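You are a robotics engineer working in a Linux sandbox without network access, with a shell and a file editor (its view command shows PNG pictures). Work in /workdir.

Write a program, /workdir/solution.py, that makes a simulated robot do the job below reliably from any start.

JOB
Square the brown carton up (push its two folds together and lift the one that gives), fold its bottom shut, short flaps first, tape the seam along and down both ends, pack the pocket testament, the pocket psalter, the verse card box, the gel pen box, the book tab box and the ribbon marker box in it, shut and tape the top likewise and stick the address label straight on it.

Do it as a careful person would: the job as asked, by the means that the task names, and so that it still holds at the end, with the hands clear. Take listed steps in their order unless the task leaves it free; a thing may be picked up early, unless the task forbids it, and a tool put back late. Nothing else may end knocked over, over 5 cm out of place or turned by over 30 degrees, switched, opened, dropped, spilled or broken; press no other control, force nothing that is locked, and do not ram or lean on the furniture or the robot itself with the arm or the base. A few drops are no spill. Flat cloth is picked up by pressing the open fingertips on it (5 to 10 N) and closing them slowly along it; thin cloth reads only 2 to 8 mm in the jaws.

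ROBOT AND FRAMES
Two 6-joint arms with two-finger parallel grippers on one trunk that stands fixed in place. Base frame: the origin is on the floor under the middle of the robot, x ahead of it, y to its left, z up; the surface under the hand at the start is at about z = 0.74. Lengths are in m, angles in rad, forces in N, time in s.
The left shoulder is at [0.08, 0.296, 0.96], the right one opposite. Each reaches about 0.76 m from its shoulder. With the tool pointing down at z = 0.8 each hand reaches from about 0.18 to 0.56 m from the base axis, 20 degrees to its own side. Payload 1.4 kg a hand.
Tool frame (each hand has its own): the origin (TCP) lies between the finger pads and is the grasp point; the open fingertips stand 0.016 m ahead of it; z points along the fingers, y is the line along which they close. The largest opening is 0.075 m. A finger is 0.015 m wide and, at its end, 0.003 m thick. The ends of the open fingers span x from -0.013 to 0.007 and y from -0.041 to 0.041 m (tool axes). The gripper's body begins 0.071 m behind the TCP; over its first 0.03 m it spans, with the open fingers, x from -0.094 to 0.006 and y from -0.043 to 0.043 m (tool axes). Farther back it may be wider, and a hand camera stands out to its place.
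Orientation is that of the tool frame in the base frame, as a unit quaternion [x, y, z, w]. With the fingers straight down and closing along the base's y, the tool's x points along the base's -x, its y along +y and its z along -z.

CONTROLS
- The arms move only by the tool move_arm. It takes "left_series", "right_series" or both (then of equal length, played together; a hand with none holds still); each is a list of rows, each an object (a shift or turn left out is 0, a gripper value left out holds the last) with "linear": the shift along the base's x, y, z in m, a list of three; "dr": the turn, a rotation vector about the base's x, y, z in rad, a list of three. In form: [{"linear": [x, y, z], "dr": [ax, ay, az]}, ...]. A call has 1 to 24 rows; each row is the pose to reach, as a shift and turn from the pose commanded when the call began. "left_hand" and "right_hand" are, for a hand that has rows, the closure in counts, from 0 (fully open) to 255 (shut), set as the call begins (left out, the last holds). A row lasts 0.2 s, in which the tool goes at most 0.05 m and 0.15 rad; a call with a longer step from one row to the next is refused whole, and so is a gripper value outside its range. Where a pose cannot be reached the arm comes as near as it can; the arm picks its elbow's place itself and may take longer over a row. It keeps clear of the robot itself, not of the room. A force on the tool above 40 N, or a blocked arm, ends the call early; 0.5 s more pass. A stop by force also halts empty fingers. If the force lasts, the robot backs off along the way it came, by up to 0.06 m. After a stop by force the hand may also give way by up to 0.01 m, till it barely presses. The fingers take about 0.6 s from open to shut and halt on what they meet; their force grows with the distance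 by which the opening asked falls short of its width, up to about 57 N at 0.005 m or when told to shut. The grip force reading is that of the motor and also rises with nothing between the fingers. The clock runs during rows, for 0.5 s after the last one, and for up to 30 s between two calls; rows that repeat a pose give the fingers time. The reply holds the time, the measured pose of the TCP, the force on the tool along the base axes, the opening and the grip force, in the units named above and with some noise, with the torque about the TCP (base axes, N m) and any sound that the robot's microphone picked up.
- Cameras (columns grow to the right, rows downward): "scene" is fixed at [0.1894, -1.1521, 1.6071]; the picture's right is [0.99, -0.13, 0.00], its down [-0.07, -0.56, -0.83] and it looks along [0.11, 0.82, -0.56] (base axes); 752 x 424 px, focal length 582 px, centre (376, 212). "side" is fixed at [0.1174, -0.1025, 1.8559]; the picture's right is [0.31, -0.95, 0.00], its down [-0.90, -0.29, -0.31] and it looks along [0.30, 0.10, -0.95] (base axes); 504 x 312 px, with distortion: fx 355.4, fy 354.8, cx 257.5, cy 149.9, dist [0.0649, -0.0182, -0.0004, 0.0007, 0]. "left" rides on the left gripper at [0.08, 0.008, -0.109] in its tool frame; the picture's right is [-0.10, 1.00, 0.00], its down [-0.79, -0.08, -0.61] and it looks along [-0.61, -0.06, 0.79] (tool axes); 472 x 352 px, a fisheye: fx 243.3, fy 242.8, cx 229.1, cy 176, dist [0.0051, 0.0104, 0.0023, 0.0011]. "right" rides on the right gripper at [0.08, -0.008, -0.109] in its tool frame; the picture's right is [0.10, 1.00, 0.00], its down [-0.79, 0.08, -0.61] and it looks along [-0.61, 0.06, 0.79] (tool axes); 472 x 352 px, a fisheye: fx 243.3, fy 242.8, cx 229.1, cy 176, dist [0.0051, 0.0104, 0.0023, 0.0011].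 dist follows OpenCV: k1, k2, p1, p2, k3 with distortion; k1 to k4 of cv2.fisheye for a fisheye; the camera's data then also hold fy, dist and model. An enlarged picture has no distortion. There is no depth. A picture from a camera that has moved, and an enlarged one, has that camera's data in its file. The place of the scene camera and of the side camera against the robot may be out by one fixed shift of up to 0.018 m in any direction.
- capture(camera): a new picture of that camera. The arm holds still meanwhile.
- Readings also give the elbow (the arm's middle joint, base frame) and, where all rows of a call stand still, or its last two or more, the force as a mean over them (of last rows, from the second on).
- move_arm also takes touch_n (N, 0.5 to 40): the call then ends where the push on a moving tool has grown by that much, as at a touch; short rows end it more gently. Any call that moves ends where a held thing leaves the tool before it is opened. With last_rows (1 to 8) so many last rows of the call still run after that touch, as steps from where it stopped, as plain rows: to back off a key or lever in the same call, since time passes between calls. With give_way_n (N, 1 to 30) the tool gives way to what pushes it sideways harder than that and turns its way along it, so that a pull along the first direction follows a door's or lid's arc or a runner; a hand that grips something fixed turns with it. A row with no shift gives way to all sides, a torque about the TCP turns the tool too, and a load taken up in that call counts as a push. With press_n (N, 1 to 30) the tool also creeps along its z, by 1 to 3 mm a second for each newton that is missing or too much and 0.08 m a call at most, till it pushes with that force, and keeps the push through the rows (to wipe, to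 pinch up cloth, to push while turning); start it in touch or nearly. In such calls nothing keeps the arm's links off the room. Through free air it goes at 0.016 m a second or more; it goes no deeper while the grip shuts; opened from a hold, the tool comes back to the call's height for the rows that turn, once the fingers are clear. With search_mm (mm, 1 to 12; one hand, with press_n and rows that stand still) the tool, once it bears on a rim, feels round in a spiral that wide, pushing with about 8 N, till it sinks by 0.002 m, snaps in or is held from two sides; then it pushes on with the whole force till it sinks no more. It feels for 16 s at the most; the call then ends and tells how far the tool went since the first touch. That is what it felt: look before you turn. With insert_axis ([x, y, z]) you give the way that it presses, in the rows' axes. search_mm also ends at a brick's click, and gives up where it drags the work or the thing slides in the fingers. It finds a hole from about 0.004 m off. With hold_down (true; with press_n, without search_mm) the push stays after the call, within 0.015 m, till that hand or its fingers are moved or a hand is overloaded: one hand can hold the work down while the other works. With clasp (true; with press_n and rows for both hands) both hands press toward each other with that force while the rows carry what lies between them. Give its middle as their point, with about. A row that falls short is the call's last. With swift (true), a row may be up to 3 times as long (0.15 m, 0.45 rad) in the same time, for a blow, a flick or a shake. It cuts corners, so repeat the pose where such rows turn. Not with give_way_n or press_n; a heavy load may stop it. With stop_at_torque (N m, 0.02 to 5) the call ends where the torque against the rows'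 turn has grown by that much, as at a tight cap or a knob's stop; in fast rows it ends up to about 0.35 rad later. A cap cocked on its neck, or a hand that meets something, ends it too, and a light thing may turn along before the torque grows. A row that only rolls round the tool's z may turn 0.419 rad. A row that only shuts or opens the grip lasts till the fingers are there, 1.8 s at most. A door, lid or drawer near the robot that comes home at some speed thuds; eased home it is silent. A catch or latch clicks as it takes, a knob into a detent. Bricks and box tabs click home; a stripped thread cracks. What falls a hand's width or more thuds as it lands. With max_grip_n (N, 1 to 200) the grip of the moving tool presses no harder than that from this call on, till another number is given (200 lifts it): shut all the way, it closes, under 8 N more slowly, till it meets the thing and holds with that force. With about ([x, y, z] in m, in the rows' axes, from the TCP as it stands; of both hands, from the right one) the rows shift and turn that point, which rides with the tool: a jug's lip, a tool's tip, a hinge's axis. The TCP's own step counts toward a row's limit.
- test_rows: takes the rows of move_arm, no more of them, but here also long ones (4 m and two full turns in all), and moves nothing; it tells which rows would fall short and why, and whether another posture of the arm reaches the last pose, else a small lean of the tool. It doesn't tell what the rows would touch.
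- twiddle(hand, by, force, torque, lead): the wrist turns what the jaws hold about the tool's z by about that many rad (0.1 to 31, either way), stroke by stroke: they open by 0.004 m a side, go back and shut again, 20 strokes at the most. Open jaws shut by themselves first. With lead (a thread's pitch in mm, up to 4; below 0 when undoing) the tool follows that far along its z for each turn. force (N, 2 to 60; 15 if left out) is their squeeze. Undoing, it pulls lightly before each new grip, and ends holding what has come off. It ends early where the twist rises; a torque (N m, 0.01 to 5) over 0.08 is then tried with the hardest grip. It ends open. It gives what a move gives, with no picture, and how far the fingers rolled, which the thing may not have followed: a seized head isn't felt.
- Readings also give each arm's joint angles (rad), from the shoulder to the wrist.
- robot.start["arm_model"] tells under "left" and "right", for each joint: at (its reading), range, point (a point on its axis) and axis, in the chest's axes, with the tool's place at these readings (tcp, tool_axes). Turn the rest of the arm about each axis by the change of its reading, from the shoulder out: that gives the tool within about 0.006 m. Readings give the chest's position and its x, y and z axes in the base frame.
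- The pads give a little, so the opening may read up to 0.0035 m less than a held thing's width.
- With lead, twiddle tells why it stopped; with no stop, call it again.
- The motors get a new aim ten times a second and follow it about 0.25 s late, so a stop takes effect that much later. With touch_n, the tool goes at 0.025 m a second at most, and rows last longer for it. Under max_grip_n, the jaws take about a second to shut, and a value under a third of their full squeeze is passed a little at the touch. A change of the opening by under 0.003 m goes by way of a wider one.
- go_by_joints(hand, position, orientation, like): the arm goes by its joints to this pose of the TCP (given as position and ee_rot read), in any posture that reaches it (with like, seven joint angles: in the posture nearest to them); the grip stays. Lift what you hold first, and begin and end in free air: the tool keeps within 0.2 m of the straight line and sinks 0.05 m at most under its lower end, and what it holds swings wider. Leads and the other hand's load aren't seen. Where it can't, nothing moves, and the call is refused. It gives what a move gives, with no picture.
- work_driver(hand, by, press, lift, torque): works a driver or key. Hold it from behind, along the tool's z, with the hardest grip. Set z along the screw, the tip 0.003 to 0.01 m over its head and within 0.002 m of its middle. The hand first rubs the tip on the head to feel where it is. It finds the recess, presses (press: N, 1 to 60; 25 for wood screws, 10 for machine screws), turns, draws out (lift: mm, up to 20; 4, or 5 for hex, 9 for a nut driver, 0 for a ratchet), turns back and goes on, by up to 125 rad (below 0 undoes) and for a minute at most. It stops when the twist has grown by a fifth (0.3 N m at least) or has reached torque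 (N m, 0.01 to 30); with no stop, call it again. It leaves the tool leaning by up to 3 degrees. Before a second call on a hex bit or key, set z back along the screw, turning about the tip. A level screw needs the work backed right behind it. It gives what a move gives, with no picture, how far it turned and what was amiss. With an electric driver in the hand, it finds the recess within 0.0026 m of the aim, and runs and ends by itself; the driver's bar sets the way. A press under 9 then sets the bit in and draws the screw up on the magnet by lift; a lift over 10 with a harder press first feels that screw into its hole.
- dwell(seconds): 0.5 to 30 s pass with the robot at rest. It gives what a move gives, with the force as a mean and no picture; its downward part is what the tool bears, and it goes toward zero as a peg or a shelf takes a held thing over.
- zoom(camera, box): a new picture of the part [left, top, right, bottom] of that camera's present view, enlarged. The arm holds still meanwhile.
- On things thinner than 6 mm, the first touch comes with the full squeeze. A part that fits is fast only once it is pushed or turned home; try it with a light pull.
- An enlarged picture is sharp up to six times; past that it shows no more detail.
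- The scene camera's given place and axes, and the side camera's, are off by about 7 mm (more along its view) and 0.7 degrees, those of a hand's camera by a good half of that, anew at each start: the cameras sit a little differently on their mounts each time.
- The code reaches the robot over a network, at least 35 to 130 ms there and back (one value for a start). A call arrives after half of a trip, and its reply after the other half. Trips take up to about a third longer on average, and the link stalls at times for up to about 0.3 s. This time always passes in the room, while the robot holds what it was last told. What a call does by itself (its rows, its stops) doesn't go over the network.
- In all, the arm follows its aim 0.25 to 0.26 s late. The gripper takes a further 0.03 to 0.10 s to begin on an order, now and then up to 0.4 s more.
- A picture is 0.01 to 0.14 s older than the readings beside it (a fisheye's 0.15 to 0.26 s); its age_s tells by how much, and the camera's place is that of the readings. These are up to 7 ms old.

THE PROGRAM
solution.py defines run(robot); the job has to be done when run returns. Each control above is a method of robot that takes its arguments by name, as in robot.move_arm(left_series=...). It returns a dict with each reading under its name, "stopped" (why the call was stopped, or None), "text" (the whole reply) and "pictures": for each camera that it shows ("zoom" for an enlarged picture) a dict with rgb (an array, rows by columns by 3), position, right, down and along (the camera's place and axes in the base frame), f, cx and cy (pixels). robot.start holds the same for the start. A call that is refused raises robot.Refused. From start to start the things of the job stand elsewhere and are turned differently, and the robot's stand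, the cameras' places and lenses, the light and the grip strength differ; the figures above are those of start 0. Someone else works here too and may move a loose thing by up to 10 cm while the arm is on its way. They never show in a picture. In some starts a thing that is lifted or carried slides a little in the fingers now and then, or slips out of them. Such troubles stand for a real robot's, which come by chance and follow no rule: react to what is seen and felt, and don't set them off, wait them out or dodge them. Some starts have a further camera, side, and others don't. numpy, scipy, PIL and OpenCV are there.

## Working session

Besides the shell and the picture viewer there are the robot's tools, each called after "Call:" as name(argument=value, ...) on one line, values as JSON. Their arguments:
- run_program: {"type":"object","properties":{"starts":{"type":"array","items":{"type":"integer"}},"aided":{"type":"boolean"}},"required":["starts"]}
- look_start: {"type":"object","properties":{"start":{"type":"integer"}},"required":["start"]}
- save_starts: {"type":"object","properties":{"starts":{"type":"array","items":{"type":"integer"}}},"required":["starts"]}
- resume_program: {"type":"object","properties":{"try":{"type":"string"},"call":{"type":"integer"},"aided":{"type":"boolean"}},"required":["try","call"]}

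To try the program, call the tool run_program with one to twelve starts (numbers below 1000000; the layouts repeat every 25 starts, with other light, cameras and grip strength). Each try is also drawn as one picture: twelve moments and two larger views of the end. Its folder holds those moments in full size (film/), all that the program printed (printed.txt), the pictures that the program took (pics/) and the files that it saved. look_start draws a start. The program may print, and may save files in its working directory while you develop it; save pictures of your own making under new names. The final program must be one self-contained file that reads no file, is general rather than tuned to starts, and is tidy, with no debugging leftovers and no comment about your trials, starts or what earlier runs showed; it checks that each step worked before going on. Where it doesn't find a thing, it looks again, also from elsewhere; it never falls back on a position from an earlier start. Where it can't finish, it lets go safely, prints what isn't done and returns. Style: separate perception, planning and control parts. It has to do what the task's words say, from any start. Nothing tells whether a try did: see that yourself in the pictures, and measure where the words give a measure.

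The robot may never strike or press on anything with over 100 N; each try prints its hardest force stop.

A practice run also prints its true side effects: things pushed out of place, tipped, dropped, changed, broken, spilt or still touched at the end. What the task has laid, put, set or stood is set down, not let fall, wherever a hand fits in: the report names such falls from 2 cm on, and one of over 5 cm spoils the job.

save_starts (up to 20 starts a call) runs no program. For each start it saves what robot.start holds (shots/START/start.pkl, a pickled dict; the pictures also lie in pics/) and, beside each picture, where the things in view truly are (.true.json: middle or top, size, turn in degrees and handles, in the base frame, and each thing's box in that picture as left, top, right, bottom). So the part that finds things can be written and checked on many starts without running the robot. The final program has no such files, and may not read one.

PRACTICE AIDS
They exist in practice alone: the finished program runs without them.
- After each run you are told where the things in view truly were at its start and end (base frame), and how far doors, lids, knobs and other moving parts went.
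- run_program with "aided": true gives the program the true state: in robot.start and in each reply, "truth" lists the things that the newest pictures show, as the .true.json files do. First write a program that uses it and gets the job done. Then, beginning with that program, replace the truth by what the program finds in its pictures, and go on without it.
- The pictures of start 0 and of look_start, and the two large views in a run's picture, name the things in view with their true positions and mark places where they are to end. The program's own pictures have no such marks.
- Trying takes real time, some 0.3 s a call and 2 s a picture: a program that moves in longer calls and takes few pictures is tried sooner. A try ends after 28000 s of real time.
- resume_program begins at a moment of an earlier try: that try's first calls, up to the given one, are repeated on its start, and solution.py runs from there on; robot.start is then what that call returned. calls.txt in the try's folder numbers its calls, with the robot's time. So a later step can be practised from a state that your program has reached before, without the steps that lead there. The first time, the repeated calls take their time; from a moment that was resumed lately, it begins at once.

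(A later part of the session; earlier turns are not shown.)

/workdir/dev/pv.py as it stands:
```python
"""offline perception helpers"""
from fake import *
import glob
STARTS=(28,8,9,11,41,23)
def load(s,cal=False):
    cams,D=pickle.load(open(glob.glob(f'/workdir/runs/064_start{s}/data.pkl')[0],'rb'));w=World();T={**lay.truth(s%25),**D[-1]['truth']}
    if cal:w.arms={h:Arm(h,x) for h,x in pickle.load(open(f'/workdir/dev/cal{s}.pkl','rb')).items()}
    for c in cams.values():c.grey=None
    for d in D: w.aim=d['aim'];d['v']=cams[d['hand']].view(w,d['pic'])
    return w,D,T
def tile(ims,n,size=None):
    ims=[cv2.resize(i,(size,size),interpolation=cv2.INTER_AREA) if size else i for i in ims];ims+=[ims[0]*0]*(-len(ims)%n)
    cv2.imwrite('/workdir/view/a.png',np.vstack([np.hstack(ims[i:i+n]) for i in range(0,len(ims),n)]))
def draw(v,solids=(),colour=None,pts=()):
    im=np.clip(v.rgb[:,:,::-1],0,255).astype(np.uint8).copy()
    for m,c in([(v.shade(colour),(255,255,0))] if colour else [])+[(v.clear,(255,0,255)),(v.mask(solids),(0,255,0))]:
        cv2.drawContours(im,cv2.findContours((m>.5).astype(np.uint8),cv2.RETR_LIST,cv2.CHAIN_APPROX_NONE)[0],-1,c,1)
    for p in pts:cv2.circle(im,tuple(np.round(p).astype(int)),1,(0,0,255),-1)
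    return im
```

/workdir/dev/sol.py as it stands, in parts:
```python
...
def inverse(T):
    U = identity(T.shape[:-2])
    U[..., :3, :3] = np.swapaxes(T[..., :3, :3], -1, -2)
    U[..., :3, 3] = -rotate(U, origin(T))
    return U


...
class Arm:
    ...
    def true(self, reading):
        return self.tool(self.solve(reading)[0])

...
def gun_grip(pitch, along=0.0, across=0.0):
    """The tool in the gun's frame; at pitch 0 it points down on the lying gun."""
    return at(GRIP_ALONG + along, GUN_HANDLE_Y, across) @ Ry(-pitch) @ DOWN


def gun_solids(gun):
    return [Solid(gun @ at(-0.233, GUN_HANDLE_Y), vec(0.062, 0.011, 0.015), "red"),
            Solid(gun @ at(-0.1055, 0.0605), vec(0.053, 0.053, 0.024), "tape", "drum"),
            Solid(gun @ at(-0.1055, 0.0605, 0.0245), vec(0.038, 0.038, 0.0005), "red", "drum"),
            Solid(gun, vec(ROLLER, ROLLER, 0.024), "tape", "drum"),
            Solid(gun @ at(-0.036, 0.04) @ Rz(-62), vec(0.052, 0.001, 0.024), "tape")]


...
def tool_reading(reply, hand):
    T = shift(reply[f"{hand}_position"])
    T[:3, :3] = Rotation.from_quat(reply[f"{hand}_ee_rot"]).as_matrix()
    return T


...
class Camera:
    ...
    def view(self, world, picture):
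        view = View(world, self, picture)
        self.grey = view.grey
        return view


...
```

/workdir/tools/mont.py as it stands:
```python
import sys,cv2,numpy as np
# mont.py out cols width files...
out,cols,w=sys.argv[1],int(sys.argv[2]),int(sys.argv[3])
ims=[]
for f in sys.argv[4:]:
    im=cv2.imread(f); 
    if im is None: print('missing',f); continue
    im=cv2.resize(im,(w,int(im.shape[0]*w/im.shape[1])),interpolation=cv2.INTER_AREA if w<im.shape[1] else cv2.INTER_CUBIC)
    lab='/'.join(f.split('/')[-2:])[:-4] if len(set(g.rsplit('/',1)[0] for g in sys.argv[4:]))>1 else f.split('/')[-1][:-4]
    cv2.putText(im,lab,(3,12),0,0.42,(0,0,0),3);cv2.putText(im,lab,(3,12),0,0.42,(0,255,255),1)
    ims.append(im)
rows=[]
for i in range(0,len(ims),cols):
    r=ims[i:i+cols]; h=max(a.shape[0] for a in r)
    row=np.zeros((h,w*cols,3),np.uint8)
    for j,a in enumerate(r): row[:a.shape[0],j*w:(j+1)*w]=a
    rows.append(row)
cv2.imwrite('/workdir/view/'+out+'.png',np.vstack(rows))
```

Call:
run_program(starts=[103,104,111,115,118], aided=true)

```text
start 103: the program ran to its end; ended at 390 s after 179 calls; force stops 2, the hardest at 47 N; side effects: none; picture: runs/065_start103/film.png
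truly, at the start (base frame, m): brown carton middle [0.32, -0.058, 0.742], turned -87.0 degrees; pocket testament middle [0.248, 0.171, 0.752], turned 7.0 degrees; brown carton inside top [0.276, -0.06, 0.818], turned -87.0 degrees; pocket psalter middle [0.243, 0.303, 0.749], turned -29.0 degrees; verse card box middle [0.373, 0.131, 0.752], turned -111.0 degrees; gel pen box middle [0.478, 0.249, 0.751], turned -177.0 degrees; book tab box middle [0.366, 0.241, 0.75], turned 45.0 degrees; ribbon marker box middle [0.595, 0.188, 0.75], turned 12.0 degrees; address label middle [0.255, -0.53, 0.815], turned -88.0 degrees; brown carton left wall middle [0.318, -0.023, 0.748], turned to 2.0 degrees (shut 90.0, open 0.0); brown carton left top flap middle [0.403, -0.018, 0.748], turned to 0.0 degrees (shut 90.0, open 0.0); brown carton front top flap middle [0.409, -0.052, 0.742], turned to 0.0 degrees (shut 90.0, open 0.0); brown carton left bottom flap middle [0.233, -0.028, 0.748], turned to 0.0 degrees (shut 90.0, open 0.0); brown carton front bottom flap middle [0.232, -0.063, 0.742], turned to 0.0 degrees (shut 90.0, open 0.0); brown carton back wall middle [0.329, -0.207, 0.751], turned to 178.0 degrees (shut 90.0, open 0.0); brown carton back top flap middle [0.418, -0.202, 0.751], turned to 0.0 degrees (shut 90.0, open 0.0)
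truly, at the end (base frame, m): brown carton middle [0.3, -0.138, 0.866], turned -12.0 degrees; pocket testament middle [0.248, 0.171, 0.752], turned 7.0 degrees; brown carton inside top [0.315, -0.062, 0.911], turned -12.0 degrees; pocket psalter middle [0.243, 0.303, 0.749], turned -29.0 degrees; verse card box middle [0.373, 0.131, 0.752], turned -111.0 degrees; gel pen box middle [0.478, 0.249, 0.751], turned -177.0 degrees; book tab box middle [0.366, 0.241, 0.75], turned 45.0 degrees; ribbon marker box middle [0.595, 0.188, 0.75], turned 12.0 degrees; address label middle [0.255, -0.53, 0.815], turned -88.0 degrees; brown carton front bottom flap middle [0.3, -0.137, 0.955], turned to 0.9 degrees (shut 90.0, open 0.0); brown carton left bottom flap middle [0.251, -0.067, 0.951], turned to 1.0 degrees (shut 90.0, open 0.0); brown carton left wall middle [0.251, -0.067, 0.866], turned to 48.9 degrees (shut 90.0, open 0.0); brown carton back bottom flap middle [0.42, -0.042, 0.955], turned to -1.3 degrees (shut 90.0, open 0.0); brown carton right bottom flap middle [0.468, -0.113, 0.951], turned to 1.2 degrees (shut 90.0, open 0.0); brown carton front top flap middle [0.3, -0.138, 0.778], turned to -0.2 degrees (shut 90.0, open 0.0); brown carton back wall middle [0.42, -0.043, 0.866], turned to 131.1 degrees (shut 90.0, open 0.0)
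truly, parts that move: brown carton left wall turns from 90 (shut) to 0 (open) degrees: 2 at the start, 2 to 107 on the way, 48.9 at the end; brown carton left top flap turns from 90 (shut) to 0 (open) degrees: 0 at the start, 0 to 0 on the way, 0 at the end; brown carton front top flap turns from 90 (shut) to 0 (open) degrees: 0 at the start, -0.2 to 0 on the way, -0.2 at the end; brown carton left bottom flap turns from 90 (shut) to 0 (open) degrees: 0 at the start, 0 to 1.7 on the way, 1 at the end; brown carton front bottom flap turns from 90 (shut) to 0 (open) degrees: 0 at the start, -1.3 to 0.9 on the way, 0.9 at the end; brown carton back wall turns from 90 (shut) to 0 (open) degrees: 178 at the start, 45 to 178 on the way, 131.1 at the end; brown carton back top flap turns from 90 (shut) to 0 (open) degrees: 0 at the start, 0 to 0.4 on the way, 0.4 at the end; brown carton back bottom flap turns from 90 (shut) to 0 (open) degrees: 0 at the start, -3 to 0 on the way, -1.3 at the end

start 104: the program ran to its end; ended at 375 s after 170 calls; force stops 0; side effects: none; picture: runs/065_start104/film.png
truly, at the start (base frame, m): brown carton middle [0.387, 0.07, 0.742], turned -90.0 degrees; pocket testament middle [0.297, 0.255, 0.752], turned -87.0 degrees; brown carton inside top [0.342, 0.07, 0.818], turned -90.0 degrees; pocket psalter middle [0.25, 0.361, 0.749], turned -111.0 degrees; verse card box middle [0.409, 0.355, 0.752], turned -36.0 degrees; gel pen box middle [0.519, 0.295, 0.751], turned 179.0 degrees; book tab box middle [0.69, 0.284, 0.75], turned 89.0 degrees; ribbon marker box middle [0.592, 0.285, 0.75], turned -178.0 degrees; address label middle [0.335, -0.425, 0.815], turned -90.0 degrees; brown carton back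 bottom flap middle [0.298, -0.08, 0.751], turned to 0.0 degrees (shut 90.0, open 0.0); brown carton right bottom flap middle [0.302, -0.115, 0.744], turned to -0.0 degrees (shut 90.0, open 0.0); brown carton back wall middle [0.387, -0.08, 0.751], turned to 178.0 degrees (shut 90.0, open 0.0); brown carton right wall middle [0.387, -0.115, 0.744], turned to 2.0 degrees (shut 90.0, open 0.0); brown carton front bottom flap middle [0.298, 0.07, 0.742], turned to 0.0 degrees (shut 90.0, open 0.0); brown carton left bottom flap middle [0.302, 0.105, 0.748], turned to 0.0 degrees (shut 90.0, open 0.0); brown carton left wall middle [0.387, 0.105, 0.748], turned to 2.0 degrees (shut 90.0, open 0.0)
truly, at the end (base frame, m): brown carton middle [0.387, 0.07, 0.742], turned -90.0 degrees; pocket testament middle [0.297, 0.255, 0.752], turned -87.0 degrees; brown carton inside top [0.342, 0.07, 0.818], turned -90.0 degrees; pocket psalter middle [0.25, 0.361, 0.749], turned -111.0 degrees; verse card box middle [0.409, 0.355, 0.752], turned -36.0 degrees; gel pen box middle [0.519, 0.295, 0.751], turned 179.0 degrees; book tab box middle [0.69, 0.284, 0.75], turned 89.0 degrees; ribbon marker box middle [0.592, 0.285, 0.75], turned -178.0 degrees; address label middle [0.335, -0.425, 0.815], turned -90.0 degrees; brown carton back bottom flap middle [0.298, -0.08, 0.751], turned to 0.0 degrees (shut 90.0, open 0.0); brown carton right bottom flap middle [0.302, -0.115, 0.744], turned to -0.0 degrees (shut 90.0, open 0.0); brown carton back wall middle [0.387, -0.08, 0.751], turned to 178.0 degrees (shut 90.0, open 0.0); brown carton right wall middle [0.387, -0.115, 0.744], turned to 2.0 degrees (shut 90.0, open 0.0); brown carton left bottom flap middle [0.302, 0.105,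 0.748], turned to 0.0 degrees (shut 90.0, open 0.0); brown carton front bottom flap middle [0.298, 0.07, 0.742], turned to 0.0 degrees (shut 90.0, open 0.0); brown carton back top flap middle [0.476, -0.08, 0.751], turned to 0.0 degrees (shut 90.0, open 0.0)
truly, parts that move: brown carton back bottom flap turns from 90 (shut) to 0 (open) degrees: 0 at the start, 0 to 0 on the way, 0 at the end; brown carton right bottom flap turns from 90 (shut) to 0 (open) degrees: -0 at the start, -0 to -0 on the way, -0 at the end; brown carton back wall turns from 90 (shut) to 0 (open) degrees: 178 at the start, 178 to 178 on the way, 178 at the end; brown carton right wall turns from 90 (shut) to 0 (open) degrees: 2 at the start, 2 to 2 on the way, 2 at the end; brown carton front bottom flap turns from 90 (shut) to 0 (open) degrees: 0 at the start, 0 to 0 on the way, 0 at the end; brown carton left bottom flap turns from 90 (shut) to 0 (open) degrees: 0 at the start, 0 to 0 on the way, 0 at the end; brown carton left wall turns from 90 (shut) to 0 (open) degrees: 2 at the start, 2 to 2 on the way, 2 at the end; brown carton left top flap turns from 90 (shut) to 0 (open) degrees: 0 at the start, 0 to 0 on the way, 0 at the end

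start 111: the program ran to its end; ended at 1161 s after 543 calls; force stops 0; side effects: kit gun is still touched; picture: runs/065_start111/film.png
truly, at the start (base frame, m): brown carton middle [0.487, 0.12, 0.742], turned -90.0 degrees; pocket testament middle [0.4, 0.324, 0.752], turned 95.0 degrees; brown carton inside top [0.442, 0.12, 0.818], turned -90.0 degrees; pocket psalter middle [0.359, 0.419, 0.749], turned -61.0 degrees; verse card box middle [0.519, 0.305, 0.752], turned -92.0 degrees; gel pen box middle [0.66, 0.439, 0.751], turned 104.0 degrees; book tab box middle [0.534, 0.433, 0.75], turned -29.0 degrees; ribbon marker box middle [0.699, 0.314, 0.75], turned -58.0 degrees; address label middle [0.435, -0.375, 0.815], turned -90.0 degrees; brown carton back bottom flap middle [0.398, -0.03, 0.751], turned to 0.0 degrees (shut 90.0, open 0.0); brown carton right bottom flap middle [0.402, -0.065, 0.744], turned to -0.0 degrees (shut 90.0, open 0.0); brown carton front bottom flap middle [0.398, 0.12, 0.742], turned to 0.0 degrees (shut 90.0, open 0.0); brown carton left bottom flap middle [0.402, 0.155, 0.748], turned to 0.0 degrees (shut 90.0, open 0.0); brown carton back wall middle [0.487, -0.03, 0.751], turned to 178.0 degrees (shut 90.0, open 0.0); brown carton right wall middle [0.487, -0.065, 0.744], turned to 2.0 degrees (shut 90.0, open 0.0); brown carton left wall middle [0.487, 0.155, 0.748], turned to 2.0 degrees (shut 90.0, open 0.0)
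truly, at the end (base frame, m): brown carton middle [0.542, -0.017, 0.792], turned -95.0 degrees; pocket testament middle [0.432, -0.066, 0.759], turned -4.0 degrees; brown carton inside top [0.465, -0.01, 0.748], turned -95.0 degrees; pocket psalter middle [0.429, -0.066, 0.78], turned 176.0 degrees; verse card box middle [0.428, -0.066, 0.801], turned 175.0 degrees; gel pen box middle [0.489, -0.051, 0.758], turned -3.0 degrees; book tab box middle [0.499, -0.071, 0.799], turned 175.0 degrees; ribbon marker box middle [0.497, -0.074, 0.779], turned 176.0 degrees; address label middle [0.435, -0.375, 0.815], turned -90.0 degrees; red tape gun middle [0.37, -0.552, 1.304], turned -44.0 degrees; brown carton back top flap middle [0.418, -0.012, 0.866], turned to 52.8 degrees (shut 90.0, open 0.0); brown carton left top flap middle [0.473, 0.06, 0.838], turned to 91.2 degrees (shut 90.0, open 0.0); brown carton back wall middle [0.388, -0.009, 0.792], turned to 92.5 degrees (shut 90.0, open 0.0); brown carton front top flap middle [0.511, -0.014, 0.866], turned to 52.4 degrees (shut 90.0, open 0.0); brown carton left wall middle [0.475, 0.098, 0.792], turned to 87.5 degrees (shut 90.0, open 0.0); brown carton right top flap middle [0.456, -0.086, 0.84], turned to 88.8 degrees (shut 90.0, open 0.0)
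truly, parts that move: brown carton back bottom flap turns from 90 (shut) to 0 (open) degrees: 0 at the start, -1.5 to 90.3 on the way, 90 at the end; brown carton right bottom flap turns from 90 (shut) to 0 (open) degrees: -0 at the start, -0 to 151.9 on the way, 89.7 at the end; brown carton front bottom flap turns from 90 (shut) to 0 (open) degrees: 0 at the start, -1.5 to 90.4 on the way, 90 at the end; brown carton left bottom flap turns from 90 (shut) to 0 (open) degrees: 0 at the start, 0 to 154.6 on the way, 89.7 at the end; brown carton back wall turns from 90 (shut) to 0 (open) degrees: 178 at the start, 45 to 178 on the way, 92.5 at the end; brown carton right wall turns from 90 (shut) to 0 (open) degrees: 2 at the start, 2 to 135 on the way, 87.5 at the end; brown carton left wall turns from 90 (shut) to 0 (open) degrees: 2 at the start, 2 to 107.1 on the way, 87.5 at the end; brown carton left top flap turns from 90 (shut) to 0 (open) degrees: 0 at the start, -1.1 to 154 on the way, 91.2 at the end

start 115: the program ran to its end; ended at 1455 s after 637 calls; force stops 0; side effects: none; picture: runs/065_start115/film.png
truly, at the start (base frame, m): pocket testament middle [0.282, 0.345, 0.752], turned -15.0 degrees; brown carton inside top [0.326, 0.154, 0.818], turned -103.0 degrees; pocket psalter middle [0.308, 0.447, 0.749], turned 76.0 degrees; verse card box middle [0.415, 0.326, 0.752], turned -105.0 degrees; gel pen box middle [0.522, 0.327, 0.751], turned 174.0 degrees; book tab box middle [0.416, 0.426, 0.75], turned 57.0 degrees; ribbon marker box middle [0.622, 0.36, 0.75], turned 98.0 degrees; address label middle [0.346, -0.389, 0.815], turned -88.0 degrees; brown carton back bottom flap middle [0.249, 0.018, 0.751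], turned to 0.0 degrees (shut 90.0, open 0.0); brown carton back wall middle [0.335, -0.002, 0.751], turned to 178.0 degrees (shut 90.0, open 0.0); brown carton back top flap middle [0.422, -0.022, 0.751], turned to 0.0 degrees (shut 90.0, open 0.0); brown carton front bottom flap middle [0.283, 0.164, 0.742], turned to 0.0 degrees (shut 90.0, open 0.0); brown carton left bottom flap middle [0.295, 0.198, 0.748], turned to 0.0 degrees (shut 90.0, open 0.0); brown carton left wall middle [0.378, 0.178, 0.748], turned to 2.0 degrees (shut 90.0, open 0.0); brown carton front top flap middle [0.456, 0.124, 0.742], turned to 0.0 degrees (shut 90.0, open 0.0); brown carton left top flap middle [0.46, 0.159, 0.748], turned to 0.0 degrees (shut 90.0, open 0.0)
truly, at the end (base frame, m): brown carton middle [0.495, 0.028, 0.792], turned -88.0 degrees; pocket testament middle [0.389, -0.032, 0.759], turned -178.0 degrees; brown carton inside top [0.418, 0.025, 0.748], turned -88.0 degrees; pocket psalter middle [0.388, -0.031, 0.78], turned 2.0 degrees; verse card box middle [0.388, -0.035, 0.801], turned -179.0 degrees; gel pen box middle [0.452, -0.002, 0.758], turned -178.0 degrees; book tab box middle [0.452, -0.037, 0.799], turned 1.0 degrees; ribbon marker box middle [0.453, -0.033, 0.779], turned 0.0 degrees; address label middle [0.37, 0.021, 0.845], turned 8.0 degrees; brown carton back top flap middle [0.38, 0.018, 0.843], turned to 90.3 degrees (shut 90.0, open 0.0); brown carton left top flap middle [0.418, 0.096, 0.839], turned to 90.6 degrees (shut 90.0, open 0.0); brown carton right top flap middle [0.419, -0.051, 0.839], turned to 90.0 degrees (shut 90.0, open 0.0); brown carton back wall middle [0.342, 0.017, 0.792], turned to 92.6 degrees (shut 90.0, open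 0.0); brown carton front top flap middle [0.457, 0.027, 0.843], turned to 90.0 degrees (shut 90.0, open 0.0); brown carton right wall middle [0.421, -0.09, 0.792], turned to 87.4 degrees (shut 90.0, open 0.0); brown carton left wall middle [0.415, 0.134, 0.792], turned to 87.4 degrees (shut 90.0, open 0.0)
truly, parts that move: brown carton back bottom flap turns from 90 (shut) to 0 (open) degrees: 0 at the start, -1.5 to 90.3 on the way, 90 at the end; brown carton back wall turns from 90 (shut) to 0 (open) degrees: 178 at the start, 45 to 178 on the way, 92.6 at the end; brown carton back top flap turns from 90 (shut) to 0 (open) degrees: 0 at the start, 0 to 90.8 on the way, 90.3 at the end; brown carton front bottom flap turns from 90 (shut) to 0 (open) degrees: 0 at the start, -1.5 to 90.3 on the way, 90 at the end; brown carton left bottom flap turns from 90 (shut) to 0 (open) degrees: 0 at the start, -0.2 to 152.8 on the way, 89.7 at the end; brown carton left wall turns from 90 (shut) to 0 (open) degrees: 2 at the start, 2 to 135 on the way, 87.4 at the end; brown carton front top flap turns from 90 (shut) to 0 (open) degrees: 0 at the start, -3.2 to 90.3 on the way, 90 at the end; brown carton left top flap turns from 90 (shut) to 0 (open) degrees: 0 at the start, 0 to 153.1 on the way, 90.6 at the end

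start 118: the program ran to its end; ended at 271 s after 123 calls; force stops 0; side effects: none; picture: runs/065_start118/film.png
truly, at the start (base frame, m): brown carton middle [0.41, -0.04, 0.742], turned -73.0 degrees; pocket testament middle [0.405, 0.142, 0.752], turned -77.0 degrees; brown carton inside top [0.367, -0.053, 0.818], turned -73.0 degrees; pocket psalter middle [0.405, 0.254, 0.749], turned -41.0 degrees; verse card box middle [0.57, 0.083, 0.752], turned -150.0 degrees; gel pen box middle [0.637, 0.238, 0.751], turned -179.0 degrees; book tab box middle [0.508, 0.233, 0.75], turned -161.0 degrees; ribbon marker box middle [0.756, 0.249, 0.75], turned 159.0 degrees; address label middle [0.438, -0.534, 0.815], turned -85.0 degrees; brown carton front bottom flap middle [0.325, -0.065, 0.742], turned to 0.0 degrees (shut 90.0, open 0.0); brown carton left bottom flap middle [0.318, -0.031, 0.748], turned to 0.0 degrees (shut 90.0, open 0.0); brown carton back bottom flap middle [0.368, -0.209, 0.751], turned to 0.0 degrees (shut 90.0, open 0.0); brown carton left wall middle [0.4, -0.006, 0.748], turned to 2.0 degrees (shut 90.0, open 0.0); brown carton right bottom flap middle [0.382, -0.241, 0.744], turned to -0.0 degrees (shut 90.0, open 0.0); brown carton back wall middle [0.453, -0.183, 0.751], turned to 178.0 degrees (shut 90.0, open 0.0); brown carton front top flap middle [0.495, -0.014, 0.742], turned to 0.0 degrees (shut 90.0, open 0.0)
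truly, at the end (base frame, m): brown carton middle [0.414, -0.029, 0.742], turned -74.0 degrees; pocket testament middle [0.405, 0.142, 0.752], turned -77.0 degrees; brown carton inside top [0.371, -0.041, 0.818], turned -74.0 degrees; pocket psalter middle [0.405, 0.254, 0.749], turned -41.0 degrees; verse card box middle [0.57, 0.083, 0.752], turned -150.0 degrees; gel pen box middle [0.637, 0.238, 0.751], turned -179.0 degrees; book tab box middle [0.508, 0.233, 0.75], turned -161.0 degrees; ribbon marker box middle [0.756, 0.249, 0.75], turned 159.0 degrees; address label middle [0.438, -0.534, 0.815], turned -85.0 degrees; brown carton back bottom flap middle [0.37, -0.197, 0.751], turned to 0.1 degrees (shut 90.0, open 0.0); brown carton right bottom flap middle [0.384, -0.23, 0.745], turned to 0.3 degrees (shut 90.0, open 0.0); brown carton left bottom flap middle [0.323, -0.018, 0.748], turned to -0.0 degrees (shut 90.0, open 0.0); brown carton front bottom flap middle [0.329, -0.053, 0.742], turned to 0.4 degrees (shut 90.0, open 0.0); brown carton back wall middle [0.456, -0.173, 0.751], turned to 178.0 degrees (shut 90.0, open 0.0); brown carton left wall middle [0.404, 0.005, 0.748], turned to 2.0 degrees (shut 90.0, open 0.0); brown carton left top flap middle [0.486, 0.029, 0.748], turned to 0.1 degrees (shut 90.0, open 0.0)
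truly, parts that move: brown carton front bottom flap turns from 90 (shut) to 0 (open) degrees: 0 at the start, -0.1 to 0.4 on the way, 0.4 at the end; brown carton left bottom flap turns from 90 (shut) to 0 (open) degrees: 0 at the start, 0 to 0.1 on the way, -0 at the end; brown carton back bottom flap turns from 90 (shut) to 0 (open) degrees: 0 at the start, 0 to 0.2 on the way, 0.1 at the end; brown carton left wall turns from 90 (shut) to 0 (open) degrees: 2 at the start, 2 to 2 on the way, 2 at the end; brown carton right bottom flap turns from 90 (shut) to 0 (open) degrees: -0 at the start, -0 to 0.3 on the way, 0.3 at the end; brown carton back wall turns from 90 (shut) to 0 (open) degrees: 178 at the start, 178 to 178 on the way, 178 at the end; brown carton front top flap turns from 90 (shut) to 0 (open) degrees: 0 at the start, 0 to 0.2 on the way, 0.2 at the end; brown carton back top flap turns from 90 (shut) to 0 (open) degrees: 0 at the start, 0 to 0.3 on the way, 0.3 at the end
```

```bash
cd /workdir; cat > tools/log <<'E'
#!/bin/bash
# log pattern [start] [run]: the dev log of the last run (of that start)
d=$(ls -d /workdir/runs/${3:-*}_start${2:-*} | sort -V | tail -1)
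grep -E "${1:-.}" $d/log.txt | sed 's/  */ /g; s/\[ /[/g; s/, /,/g; s/ 0\./ ./g; s/find_//' | cut -c1-${W:-170}
E
cat > tools/v <<'E'
#!/bin/bash
# v cols width [glob] [start] [run]: montage of the pictures saved by a run
d=$(ls -d /workdir/runs/${5:-*}_start${4:-*} | sort -V | tail -1)
python3 /workdir/tools/mont.py a $1 $2 $(eval ls $d/${3:-v*}.png)
E
W=105 tools/log '^  [*?]|^[a-zA-Z]' 115 | sed 's/^ [*]//; s/ [0-9]*s$//' | grep -v "stayed True" | tr '\n' ';'
```

```text
66 calibrate 361,143,-13 J [0 0 -1 2 1 0] q 18 views min .66 med .79;70 gun home 0,0,0 true 2,1,1 q .81;73 label 1,-2,0 q .67;81 overview -3,-2,0 -3,-2,1 -1,-1,0 0,-3,0 -5,-2,0 -2,-2,1 q 1.00 .93 .97 .93 .94 1.00;103 carton 364,149,-14 t0 w18 true 3,-1,0 t0 w16 q .93 .93;127 carton 356,82,0 t0 w90 true 0,-1,0 t0 w90 q .87 .07 .54;150 carton 371,29,3 t1 w87 5/-10/-1/-3 true 3,2,-3 t1 w88 1/0/-0/-0 q .59 .33;172 carton 368,33,2 t1 w88 53/48/86/84 true 3,0,1 t1 w88 52/52/91/90 q .87 .57 .67;175 gun home 1,-2,0 true 3,-1,1 q .76;191 hold 161 6 -16 true [8. 2. -1.] tilt 90/90 yaw 94/93.0 q .31;212 carton 368,33,3 t1 w89 89/88/77/82 true 2,-3,0 t1 w88 90/90/91/90 q .86 .84;220 hold 162 6 -15 true [6. . -1.] tilt 90/90 yaw 94/93.0 q .30;245 carton 389,54,14 t1 w89 89/89/82/82 true 2,-1,0 t1 w88 90/90/91/90 q .84 .83;245 bare_parts set() q l=1 s=1;253 hold 158 23 -15 true [12. -9. 12.] tilt 87/88 yaw 98/101.0 q .23;264 gun home 40,-3,0 true 2,-1,0 q .81;270 carton 388,55,15 t1 w88 89/88/80/83 true 1,0,1 t1 w88 90/90/91/90 q .86;270 bare_parts {'right end','left end'} q l=0 s=1 r=0.0833;292 carton 396,29,9 t2 w87 true 1,0,1 t2 w88 q .77 .56;315 carton 400,23,3 t3 w87 4/-1/0/-0 true 0,-1,0 t3 w88 1/-0/0/-0 q .81 .47;318 item 274,341,75 true 1,-3,0 q 1.00;321 stayed False q .30@14;pack the goods: the fingers have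 missed the pocket testament;329 item 253,292,74 true 1,-3,0 q 1.00;347 sees_packed False q;353 carton 400,24,4 t3 w87 4/-1/-0/-1 true 0,0,1 t3 w88 1/-0/0/-0 q .77;356 item 510,324,84 true -3,-1,0 q .86;373 sees_packed False q;379 carton 400,23,4 t3 w87 4/-2/-0/-1 true 0,-1,1 t3 w88 1/-0/0/-0 q .81;383 item 299,443,-13 true 0,-3,1 q 1.00;401 sees_packed False q;407 carton 401,23,3 t3 w86 5/-1/-0/-2 true 0,0,0 t3 w88 1/-0/0/-2 q .80;410 item 606,354,10 true -7,-5,2 q .84;425 sees_packed True q;431 carton 401,22,3 t3 w88 3/-1/0/-2 true 0,-1,0 t3 w88 1/-0/0/-2 q .76;434 item 405,322,-14 true -1,-3,1 q 1.00;448 sees_packed True q;454 carton 401,22,3 t3 w87 4/-1/0/-2 true 0,-1,0 t3 w88 1/-0/0/-2 q .83;457 item 405,422,-33 true -2,-3,0 q 1.00;472 sees_packed True q;478 carton 401,22,3 t3 w87 4/-1/0/-2 true 0,0,0 t3 w88 1/-0/0/-2 q .84;509 carton 405,26,1 t3 w87 55/50/87/79 true 0,0,0 t3 w88 53/52/91/89 q .88 .70 .77;512 gun home 40,-5,0 true 2,-2,0 q .76;528 hold 146 7 -14 true [7. 2. -2.] tilt 88/88 yaw 87/87.0 q .32;550 carton 404,29,1 t3 w87 90/89/86/82 true 0,3,0 t3 w88 90/90/91/90 q .88 .83;557 hold 147 7 -12 true [5. 2. -1.] tilt 90/90 yaw 92/92.0 q .31;583 carton 407,31,2 t3 w87 89/89/86/82 true 0,3,0 t3 w87 90/90/91/90 q .86 .85;583 bare_parts set() q l=1 s=1;590 hold 145 7 -12 true [5. 1. -1.] tilt 88/88 yaw 89/89.0 q .32;601 gun home 7,-5,0 true 3,-1,1 q .73;607 carton 407,28,3 t3 w87 89/91/87/81 true -1,0,1 t3 w87 90/90/91/90 q .87;607 bare_parts {'right end','left end'} q l=0 s=1 r=0.333;610 label 0,-1,0 q .72;634 carton 408,24,2 t3 w87 90/94/86/81 true -1,0,0 t3 w87 90/90/91/90 q .86;637 label_on_carton -48,-3,6 q 1.00;
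```

```bash
cd /workdir; for s in 104 118 103; do echo; echo "-- $s"; W=130 tools/log '^  [*?][0-9]* (calib|find_carton)|^[a-zA-Z]|crack\.(crack|meet|lift)|carry\.' $s; done; echo -- 111; W=130 tools/log '^[a-zA-Z]|find_hold|plan.* -[0-9]\.[0-9][0-9] ' 111
```

```text
-- 104
 *64 calibrate 379,74,0 J [-1 -4 1 4 -1 -1] q 17 views min .67 med .73 17s
find the things: not to be seen: gel pen box
 *148 calibrate 379,74,0 J [-1 -4 1 4 -1 -1] q 17 views min .65 med .75 22s
find the things: not to be seen: gel pen box
FAIL gave up

-- 118
 *65 calibrate 402,-41,17 J [2 1 0 0 0 0] q 17 views min .43 med .73 16s
 #88 199s crack.meet r:e[-1 -2 -1] F[5 -2 -2] | carton[0.408,-0.033,0.742] y-73.0 t0 gun[0.513,-0.362,0.769] y4.0 t0
 #90 202s crack.lift l:e[-15 33 -34] F[-8 16 4] r:e[21 -35 2] F[8 -12 -2] | carton[0.41,-0.035,0.749] y-74.0 t3 gun[0.513,-0.362,0
 #91 205s crack.crack l:e[-18 56 -63] F[-9 22 1] r:e[32 -61 0] F[5 -22 2] | carton[0.412,-0.035,0.749] y-75.0 t3 gun[0.513,-0.362,
 *99 carton 407,-35,16 t0 w3 true 2,-1,0 t0 w2 q .92 .92 1s
square the carton: the fold has not given
 #109 245s crack.meet r:e[-1 -3 0] F[5 -1 -2] | carton[0.412,-0.029,0.742] y-74.0 t0 gun[0.513,-0.362,0.769] y4.0 t0
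 #111 248s crack.lift l:e[-16 33 -33] F[-12 18 8] r:e[17 -35 -1] F[3 -12 -2] | carton[0.412,-0.028,0.75] y-75.0 t3 gun[0.513,-0.36
 #112 251s crack.crack l:e[-20 51 -61] F[-10 24 2] r:e[31 -61 -1] F[4 -21 2] | carton[0.413,-0.03,0.751] y-75.0 t3 gun[0.513,-0.36
 *120 carton 408,-30,16 t0 w3 true 1,0,0 t0 w2 q .91 .91 1s
square the carton: the fold has not given
FAIL gave up

-- 103
 *64 calibrate 325,-57,3 J [-4 0 1 1 1 1] q 17 views min .53 med .79 16s
stopped in row 3 (right hand): the force on the tool passed its limit at 47 N (the readings are from after the stop); the commande
 *93 carton 326,-54,2 t0 w2 true 0,1,-1 t0 w2 q .88 .87 1s
square the carton: the fold has not given
 #103 215s crack.meet r:e[-3 -5 0] F[1 -2 1] | carton[0.322,-0.047,0.742] y-87.0 t0 gun[0.357,-0.389,0.769] y1.0 t0
 #105 218s crack.lift l:e[-8 27 -24] F[-1 15 -4] r:e[1 -35 0] F[1 -14 -2] | carton[0.323,-0.048,0.749] y-88.0 t4 gun[0.357,-0.389,
 #106 219s crack.crack l:e[-10 44 -44] F[-4 22 -3] r:e[4 -57 -3] F[5 -22 1] | carton[0.323,-0.049,0.742] y-88.0 t0 lw=12 gun[0.357
 *114 carton 331,-47,2 t0 w22 true 2,1,-1 t0 w23 q .93 .93 1s
 *136 carton 332,-89,3 t0 w90 true 1,-1,1 t0 w90 q .62 .34 .56 1s
 #144 317s carry.near l:e[-1 0 -1] F[0 2 4] r:e[-3 -1 2] F[0 -2 3] | carton[0.326,-0.089,0.742] y-88.0 t0
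 #145 319s carry.clasp l:e[6 7 -5] F[-7 17 9] r:e[5 -8 -2] F[0 -12 1] | carton[0.331,-0.088,0.742] y-87.0 t0
 #147 325s carry.turn l:e[-8 8 -7] F[-11 8 1] r:e[2 -10 -10] F[-4 -7 -1] | carton[0.277,-0.066,0.877] y-76.0 t89 lw=76
 #148 327s carry.land l:e[-7 8 -1] F[-4 10 5] r:e[0 -9 -3] F[-2 -9 4] | carton[0.277,-0.065,0.866] y-76.0 t90 lw=76
 #149 329s carry.free l:e[1 -1 0] F[5 -1 -2] r:e[-2 0 0] F[-3 0 -1] | carton[0.276,-0.065,0.866] y-77.0 t90 lw=76
 *158 carton 360,-50,13 t1 w78 -5/-0/-3/-0 true 4,-3,0 t1 w76 0/0/0/0 q .65 .17 1s
stopped in row 6 (left hand): the force on the tool passed its limit at 42 N (the readings are from after the stop); the commanded
 ?175 carton 360,-50,13 t1 w78 -5/-0/-3/-0 true 39,12,-65 t1 w49 1/-1/1/1 LEANED q .39 .40 .34 .27 .40 .28 3s
fold the bottom: a flap still stands up
fold the bottom: there is no room for the hands
FAIL gave up
-- 111
 *186 hold 161 10 -25 true [13. 1. 3.] tilt 87/92 yaw 100/97.0 q .27 0s
 *214 hold 162 10 -25 true [12. -1. 3.] tilt 90/88 yaw 94/90.0 q .30 0s
 *246 hold 157 6 -20 true [9. 4. 2.] tilt 85/84 yaw 97/95.0 q .30 0s
pack the goods: the fingers have missed the pocket testament
 ?525 hold 148 0 0 true [-8. 6. -4.] tilt 89/91 yaw 84/87.0 q .08 0s
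tape the top: the tape gun is not to be seen in the hand
 ?533 hold 148 0 0 true [-7. 6. -4.] tilt 89/91 yaw 84/87.0 q .09 0s
tape the top: the tape gun is not to be seen in the hand
FAIL gave up
 ?541 hold 148 0 0 true [-7. 6. -4.] tilt 89/91 yaw 84/87.0 q .09 0s
```

```bash
cd /workdir; cat >> dev/pv.py <<'E'
def see(start,n='*',name='*',run='*'):
    """saved Scout calls: dicts with views V, worlds w0 (before), w1 (after), truth"""
    out=[]
    for f in sorted(glob.glob(f'/workdir/runs/{run}_start{start}/see_{n if isinstance(n,str) else "%04d"%n}_{name}.pkl')):
        d=pickle.load(open(f,'rb'));d['f']=f[14:-4].replace('_start','/').replace('see_','');d['w0'],d['w1']=pickle.loads(d['before']),pickle.loads(d['after'])
        d['W']=[pickle.loads(p['world']) for p in d['pics']];d['V']=[pickle.loads(p['cam']).view(w,p['pic']) for p,w in zip(d['pics'],d['W'])];yield d
def raw(v):return np.clip(v.rgb[:,:,::-1],0,255).astype(np.uint8)
E
cat > /tmp/b.py <<'E'
from pv import *
ims=[]
for s,n in((115,220),(111,525)):
    d=next(see(s,n));w=d['w1'];S=gun_solids(w.arms['right'].true(tool_reading(d['reply'],'right'))@inverse(gun_grip(*w.hold)))
    ims+=[draw(v,S,'tape') for v in d['V']]
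for n in(245,270):
    d=next(see(115,n));ims+=[draw(v,(),'tape') for v in d['V']]
tile(ims,4,400)
E
tools/py /tmp/b.py
```

```text
(no output)
```

View /workdir/view/a.png

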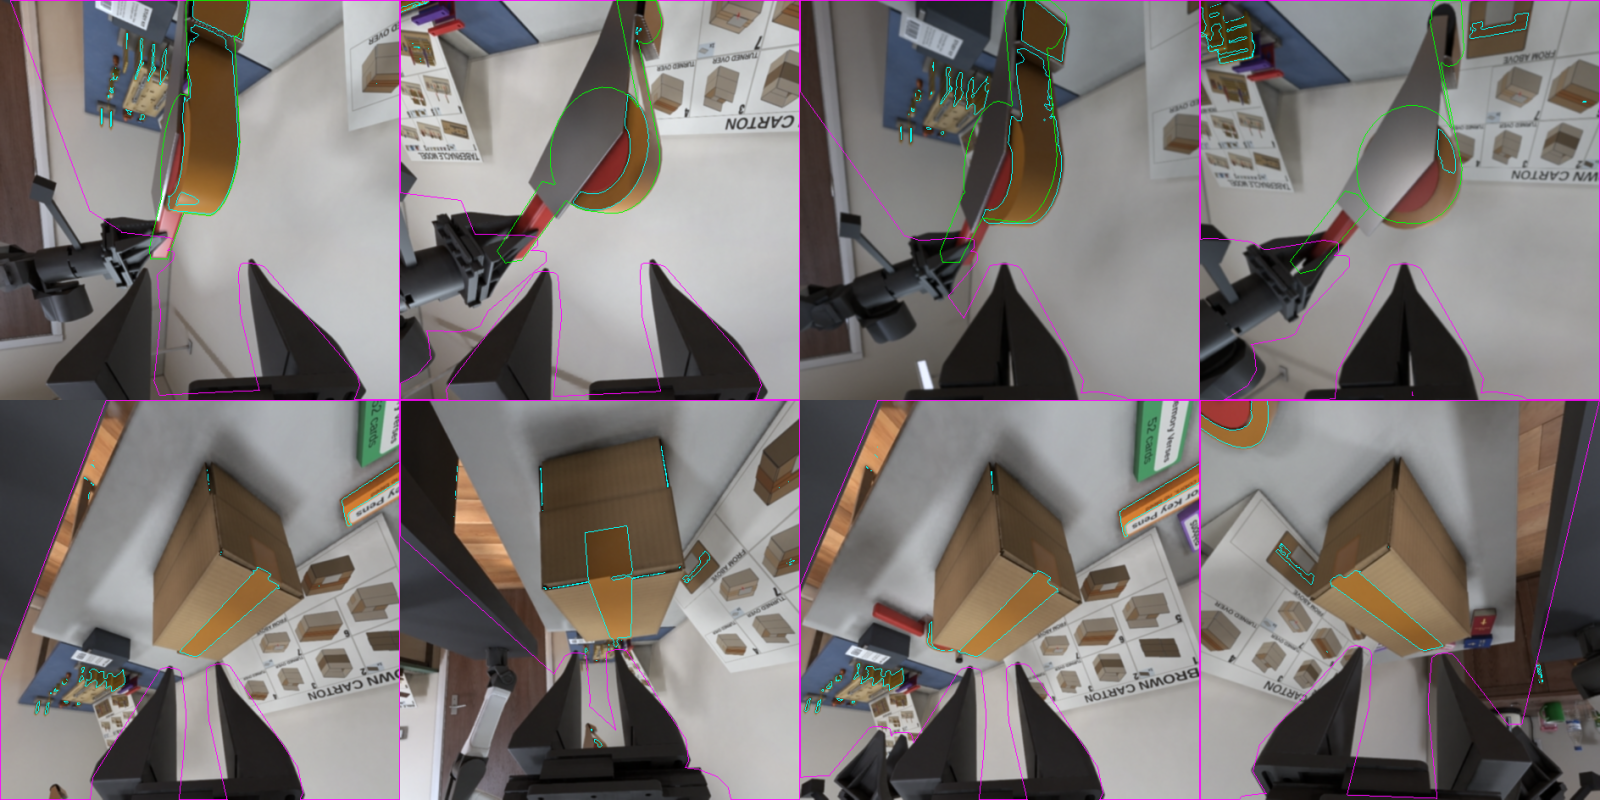

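```bash
cd /workdir; W=200 tools/log 'plan crack|crack\.(lower|brace|load)|stayed' 103 | head -9;  W=200 tools/log 'plan crack|crack\.(lower|brace|load)' 118 | head -4; for s in 111 115; do W=150 tools/log 'plan crack|crack\.(lower|meet|lift|crack)' $s; done; grep -n "move_arm" runs/065_start103/calls.txt | sed -n '1p' | cut -c1-200;  cat > /tmp/b.py <<'E'
from pv import *
ims=[cv2.resize(cv2.imread(f),(472,472)) for f in sorted(glob.glob('/workdir/runs/065_start103/v*.png'))[:3:2]]
d=next(see(104,name='overview'));ims+=[draw(v,(),'orange') for v in d['V'][:2]];print([(v.grey,) for v in d['V']])
tile(ims,4,400)
E
tools/py /tmp/b.py
```

```text
 plan crack -0.10 5.2s left_pitch=14.4 right_pitch=22 lower:r.free[0]=-0.10(finger/gun)
 *83 stayed True q .88@2 0s
 #84 182s crack.lower l:e[-1 2 1] F[1 0 -1] r:e[-3 9 6] F[-2 -1 5] | carton[0.32,-0.056,0.746] y-86.0 t2 gun[0.357,-0.389,0.769] y1.0 t0
 plan crack .04 5.8s left_pitch=16.1 right_pitch=22 lower:r.free[0]=0.04(finger/gun)
 *100 stayed True q .87@3 0s
 #101 212s crack.lower l:e[-1 1 1] F[-2 2 3] r:e[-2 0 1] F[-1 -2 4] | carton[0.321,-0.056,0.742] y-87.0 t0 gun[0.357,-0.389,0.769] y1.0 t0
 #102 213s crack.brace l:e[-1 1 2] F[-3 7 14] | carton[0.321,-0.056,0.742] y-87.0 t0 gun[0.357,-0.389,0.769] y1.0 t0
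 #104 216s crack.load l:e[-5 12 -8] F[-4 14 5] r:e[-3 -16 1] F[4 -8 -3] | carton[0.322,-0.047,0.742] y-87.0 t0 gun[0.357,-0.389,0.769] y1.0 t0
 *120 stayed True q .75@3 0s
 plan crack .26 5.7s left_pitch=25 right_pitch=25 lower:r.free[0]=0.28(finger/gun) brace:l.free[0]=0.26(finger/testament)
 #86 196s crack.lower l:e[-1 1 0] F[-2 2 1] r:e[-1 1 1] F[0 -1 3] | carton[0.41,-0.04,0.742] y-73.0 t0 gun[0.513,-0.362,0.769] y4.0 t0
 #87 198s crack.brace l:e[-1 1 2] F[-10 12 24] | carton[0.41,-0.04,0.742] y-73.0 t0 gun[0.513,-0.362,0.769] y4.0 t0
 #89 201s crack.load l:e[-9 15 -12] F[-9 13 17] r:e[7 -15 1] F[6 -5 -1] | carton[0.408,-0.033,0.742] y-73.0 t0 gun[0.513,-0.362,0.769] y4.0 t0
 plan crack .35 5.7s left_pitch=25 right_pitch=20.9 brace:l.free[0]=0.35(finger/box)
 #88 176s crack.lower l:e[1 0 2] F[0 1 4] r:e[-1 1 1] F[-2 -2 3] | carton[0.487,0.12,0.742] y-90.0 t0 gun[0.526,-0.232,0.769] y3.0 t0
 #90 179s crack.meet r:e[0 -1 1] F[-3 -2 3] | carton[0.487,0.126,0.742] y-90.0 t0 gun[0.526,-0.232,0.769] y3.0 t0
 #92 182s crack.lift l:e[11 27 -16] F[4 13 -2] r:e[-6 -40 -7] F[5 -11 -2] | carton[0.488,0.127,0.748] y-89.0 t4 gun[0.526,-0.232,0.769] y3.0 t0
 #93 184s crack.crack l:e[19 43 -29] F[3 22 -1] r:e[-7 -68 -13] F[9 -16 2] | carton[0.488,0.127,0.742] y-88.0 t0 lw=12 gun[0.526,-0.232,0.769] y3.0 t0
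 plan crack .28 5.8s left_pitch=13.1 right_pitch=-0.00763 brace:l.free[0]=0.28(finger/box)
 #89 191s crack.lower l:e[0 1 1] F[-2 -1 3] r:e[0 0 2] F[0 -1 3] | 
 #91 194s crack.meet r:e[-1 -2 0] F[-3 -4 2] | 
 #93 197s crack.lift l:e[17 28 -18] F[4 14 3] r:e[-25 -47 -5] F[4 -10 -3] | 
 #94 199s crack.crack l:e[27 44 -35] F[3 21 2] r:e[-43 -82 -16] F[-4 -21 1] | 
1:1 3.6 s move_arm
[(array([0.075, 0.047], dtype=float32),), (array([0.076, 0.051], dtype=float32),), (array([0.076, 0.052], dtype=float32),), (array([0.075, 0.046], dtype=float32),)]
```

View /workdir/view/a.png

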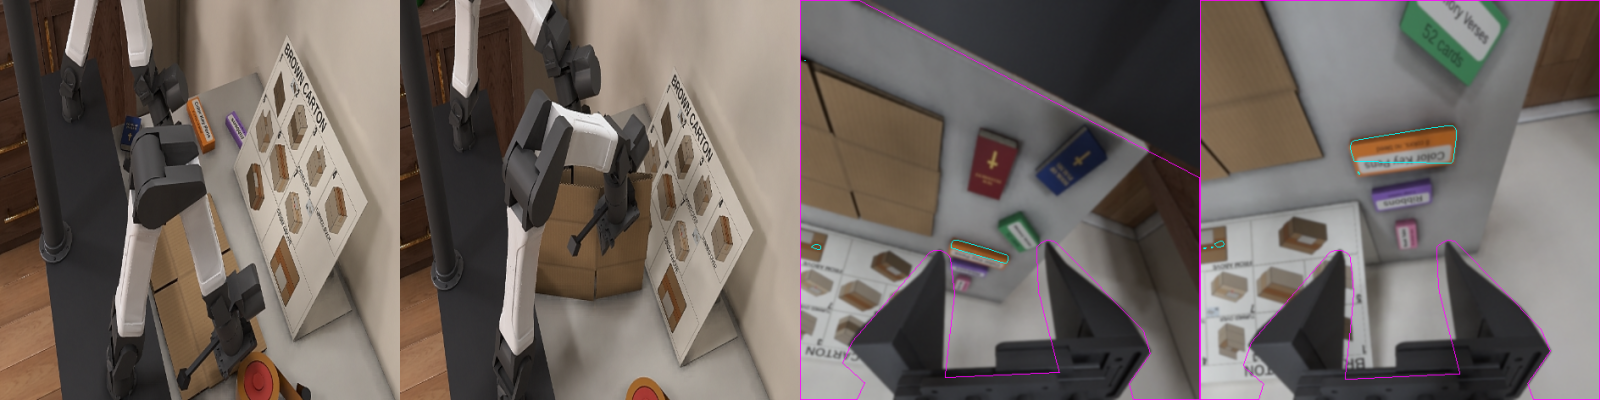

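```bash
cd /workdir; W=175 tools/log ' (strip|put_gun)\.' 115 | head -17 | sed 's/^ #[0-9]* [0-9]*s //; s/ t90//; s/,0.866//'; echo; W=175 tools/log ' (strip|tack)\.(set|crest|lay|down|off)' 111 | sed 's/^ #[0-9]* [0-9]*s //; s/ t90//; s/,0.866//'; tools/log 'find_gun|bare|drag|find_item|stayed F' 111 | cut -c1-110
```

```text
strip.hold l:e[45 -31 47] F[-4 2 24] ROLL[-4 -52 95] t40 d[-7 -1 1] | carton[0.303,0.033] y-87.0 ft=-3
strip.near r:e[-3 -6 -15] F[-1 -6 -7] ROLL[-1 144 -46] t13 d[-6 0 5] | carton[0.303,0.033] y-87.0 ft=-3
strip.set r:e[-4 29 -4] F[0 8 -5] ROLL[4 113 -50] t12 d[-9 7 6] R | carton[0.303,0.033] y-87.0 ft=-3
strip.up r:e[-4 28 -1] F[-1 -5 -10] ROLL[4 114 -11] t12 d[-9 5 7] R | carton[0.303,0.033] y-87.0 ft=-3
strip.crest r:e[6 10 11] F[4 10 6] ROLL[-7 114 -2] t11 d[-5 1 7] R | carton[0.303,0.033] y-87.0 ft=-3
strip.lay r:e[-1 -3 -14] F[1 -1 0] ROLL[-1 -134 0] t55 d[-2 -2 2] RRRRRR | carton[0.3,0.033] y-87.0
strip.round r:e[-1 -4 -13] F[0 0 -1] ROLL[0 -142 -20] t57 d[-1 -3 2] | carton[0.3,0.033] y-87.0
strip.meet r:e[10 -18 -10] F[4 -9 -2] ROLL[-13 -111 -10] t59 d[0 -6 1] R | carton[0.309,0.037,0.869] y-83.0
strip.down r:e[11 -18 -9] F[0 -5 0] ROLL[-13 -111 -46] t59 d[2 -6 2] | carton[0.312,0.037,0.868] y-81.0
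strip.cut r:e[2 -19 -25] F[0 -7 -8] ROLL[9 -115 -44] t34 d[-1 -4 1] S | carton[0.322,0.038] y-76.0
strip.off r:e[-1 -3 -16] F[-2 2 -9] ROLL[5 -153 31] t44 d[-3 -2 1] | carton[0.322,0.038] y-76.0
strip.hover l:e[1 0 0] F[0 2 -3] ROLL[5 -153 31] t44 d[-2 -2 1] | carton[0.322,0.038] y-76.0
put_gun.land r:e[2 0 8] F[-3 0 5] ROLL[137 -383 -149] t-5 d[1 5 -13] | 
put_gun.swivel r:e[9 -1 4] F[-5 -1 21] ROLL[-283 -265 -325] t15 d[154 -3 81] | 
put_gun.free r:e[0 -2 -1] F[0 -1 -4] | gun[0.449,-0.225,0.769] y-2.0 t0
strip.hold l:e[43 -24 59] F[-7 7 25] ROLL[-6 -52 94] t40 d[-5 -1 1] | box[0.447,-0.035,0.799] y1.0 t0 carton[0.491,0.029,0.792] y-89.0
strip.near r:e[-7 -8 -13] F[-3 -10 -8] ROLL[0 147 -44] t13 d[-6 1 5] | box[0.448,-0.035,0.799] y1.0 t0 carton[0.491,0.029,0.792] y-89.0

tack.lay r:e[-1 -2 -9] F[1 2 -4] ROLL[1 -132 4] t55 d[-15 -1 -1] RR | carton[0.319,-0.003] y-88.0
tack.down r:e[15 -25 -9] F[0 -6 -1] ROLL[-7 -120 -55] t57 d[-11 -6 -3] R | carton[0.319,-0.003] y-88.0
tack.off r:e[-2 -4 -13] F[-2 3 -9] ROLL[3 -154 29] t44 d[-14 -2 -3] | carton[0.32,-0.003] y-88.0
strip.set r:e[-4 28 -3] F[-2 4 -8] ROLL[4 112 -49] t11 d[-16 9 -2] R | carton[0.325,-0.002] y-88.0 ft=-3
strip.crest r:e[4 12 10] F[2 2 -2] ROLL[-14 118 -5] t12 d[-13 4 -2] | carton[0.325,-0.003] y-88.0 ft=-3
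strip.lay r:e[-1 -4 -11] F[0 1 0] ROLL[0 -135 1] t54 d[-6 -1 -1] RRRSRR | carton[0.321,-0.003] y-88.0
strip.down r:e[11 -20 -7] F[2 -3 0] ROLL[-14 -111 -48] t59 d[-3 -4 -1] | carton[0.335,0.0] y-78.0 t89
strip.off r:e[0 -5 -13] F[-2 3 -9] ROLL[4 -155 31] t44 d[-6 -2 -3] | carton[0.345,0.003] y-74.0
 *71 gun home 0,0,0 true 1,1,0 q .89 1s
 *170 gun home -1,-2,0 true 0,0,0 q .70 0s
 *239 bare_parts set() q l=1 s=0.833 0s
 *257 gun home 20,-1,0 true 2,0,0 q .81 0s
 *263 bare_parts {'right end','left end'} q l=0 s=0.833 r=0.167 0s
 *312 item 381,319,5 true 3,-1,0 q 1.00 0s
 *315 stayed False q .08@10 0s
 *323 item 422,255,17 true 4,-2,0 q .92 0s
 *350 item 623,426,16 true -14,-9,1 q .44 0s
 *353 stayed False q .40@5 0s
 *377 item 341,414,29 true 4,-1,0 q 1.00 0s
 *404 item 671,305,31 true -5,-5,-1 q .84 0s
 *407 stayed False q .38@6 0s
 *428 item 504,299,2 true 3,-2,0 q 1.00 0s
 *454 item 514,425,61 true 2,-4,0 q 1.00 0s
 *509 gun home 19,-3,0 true 1,-1,0 q .75 0s
```

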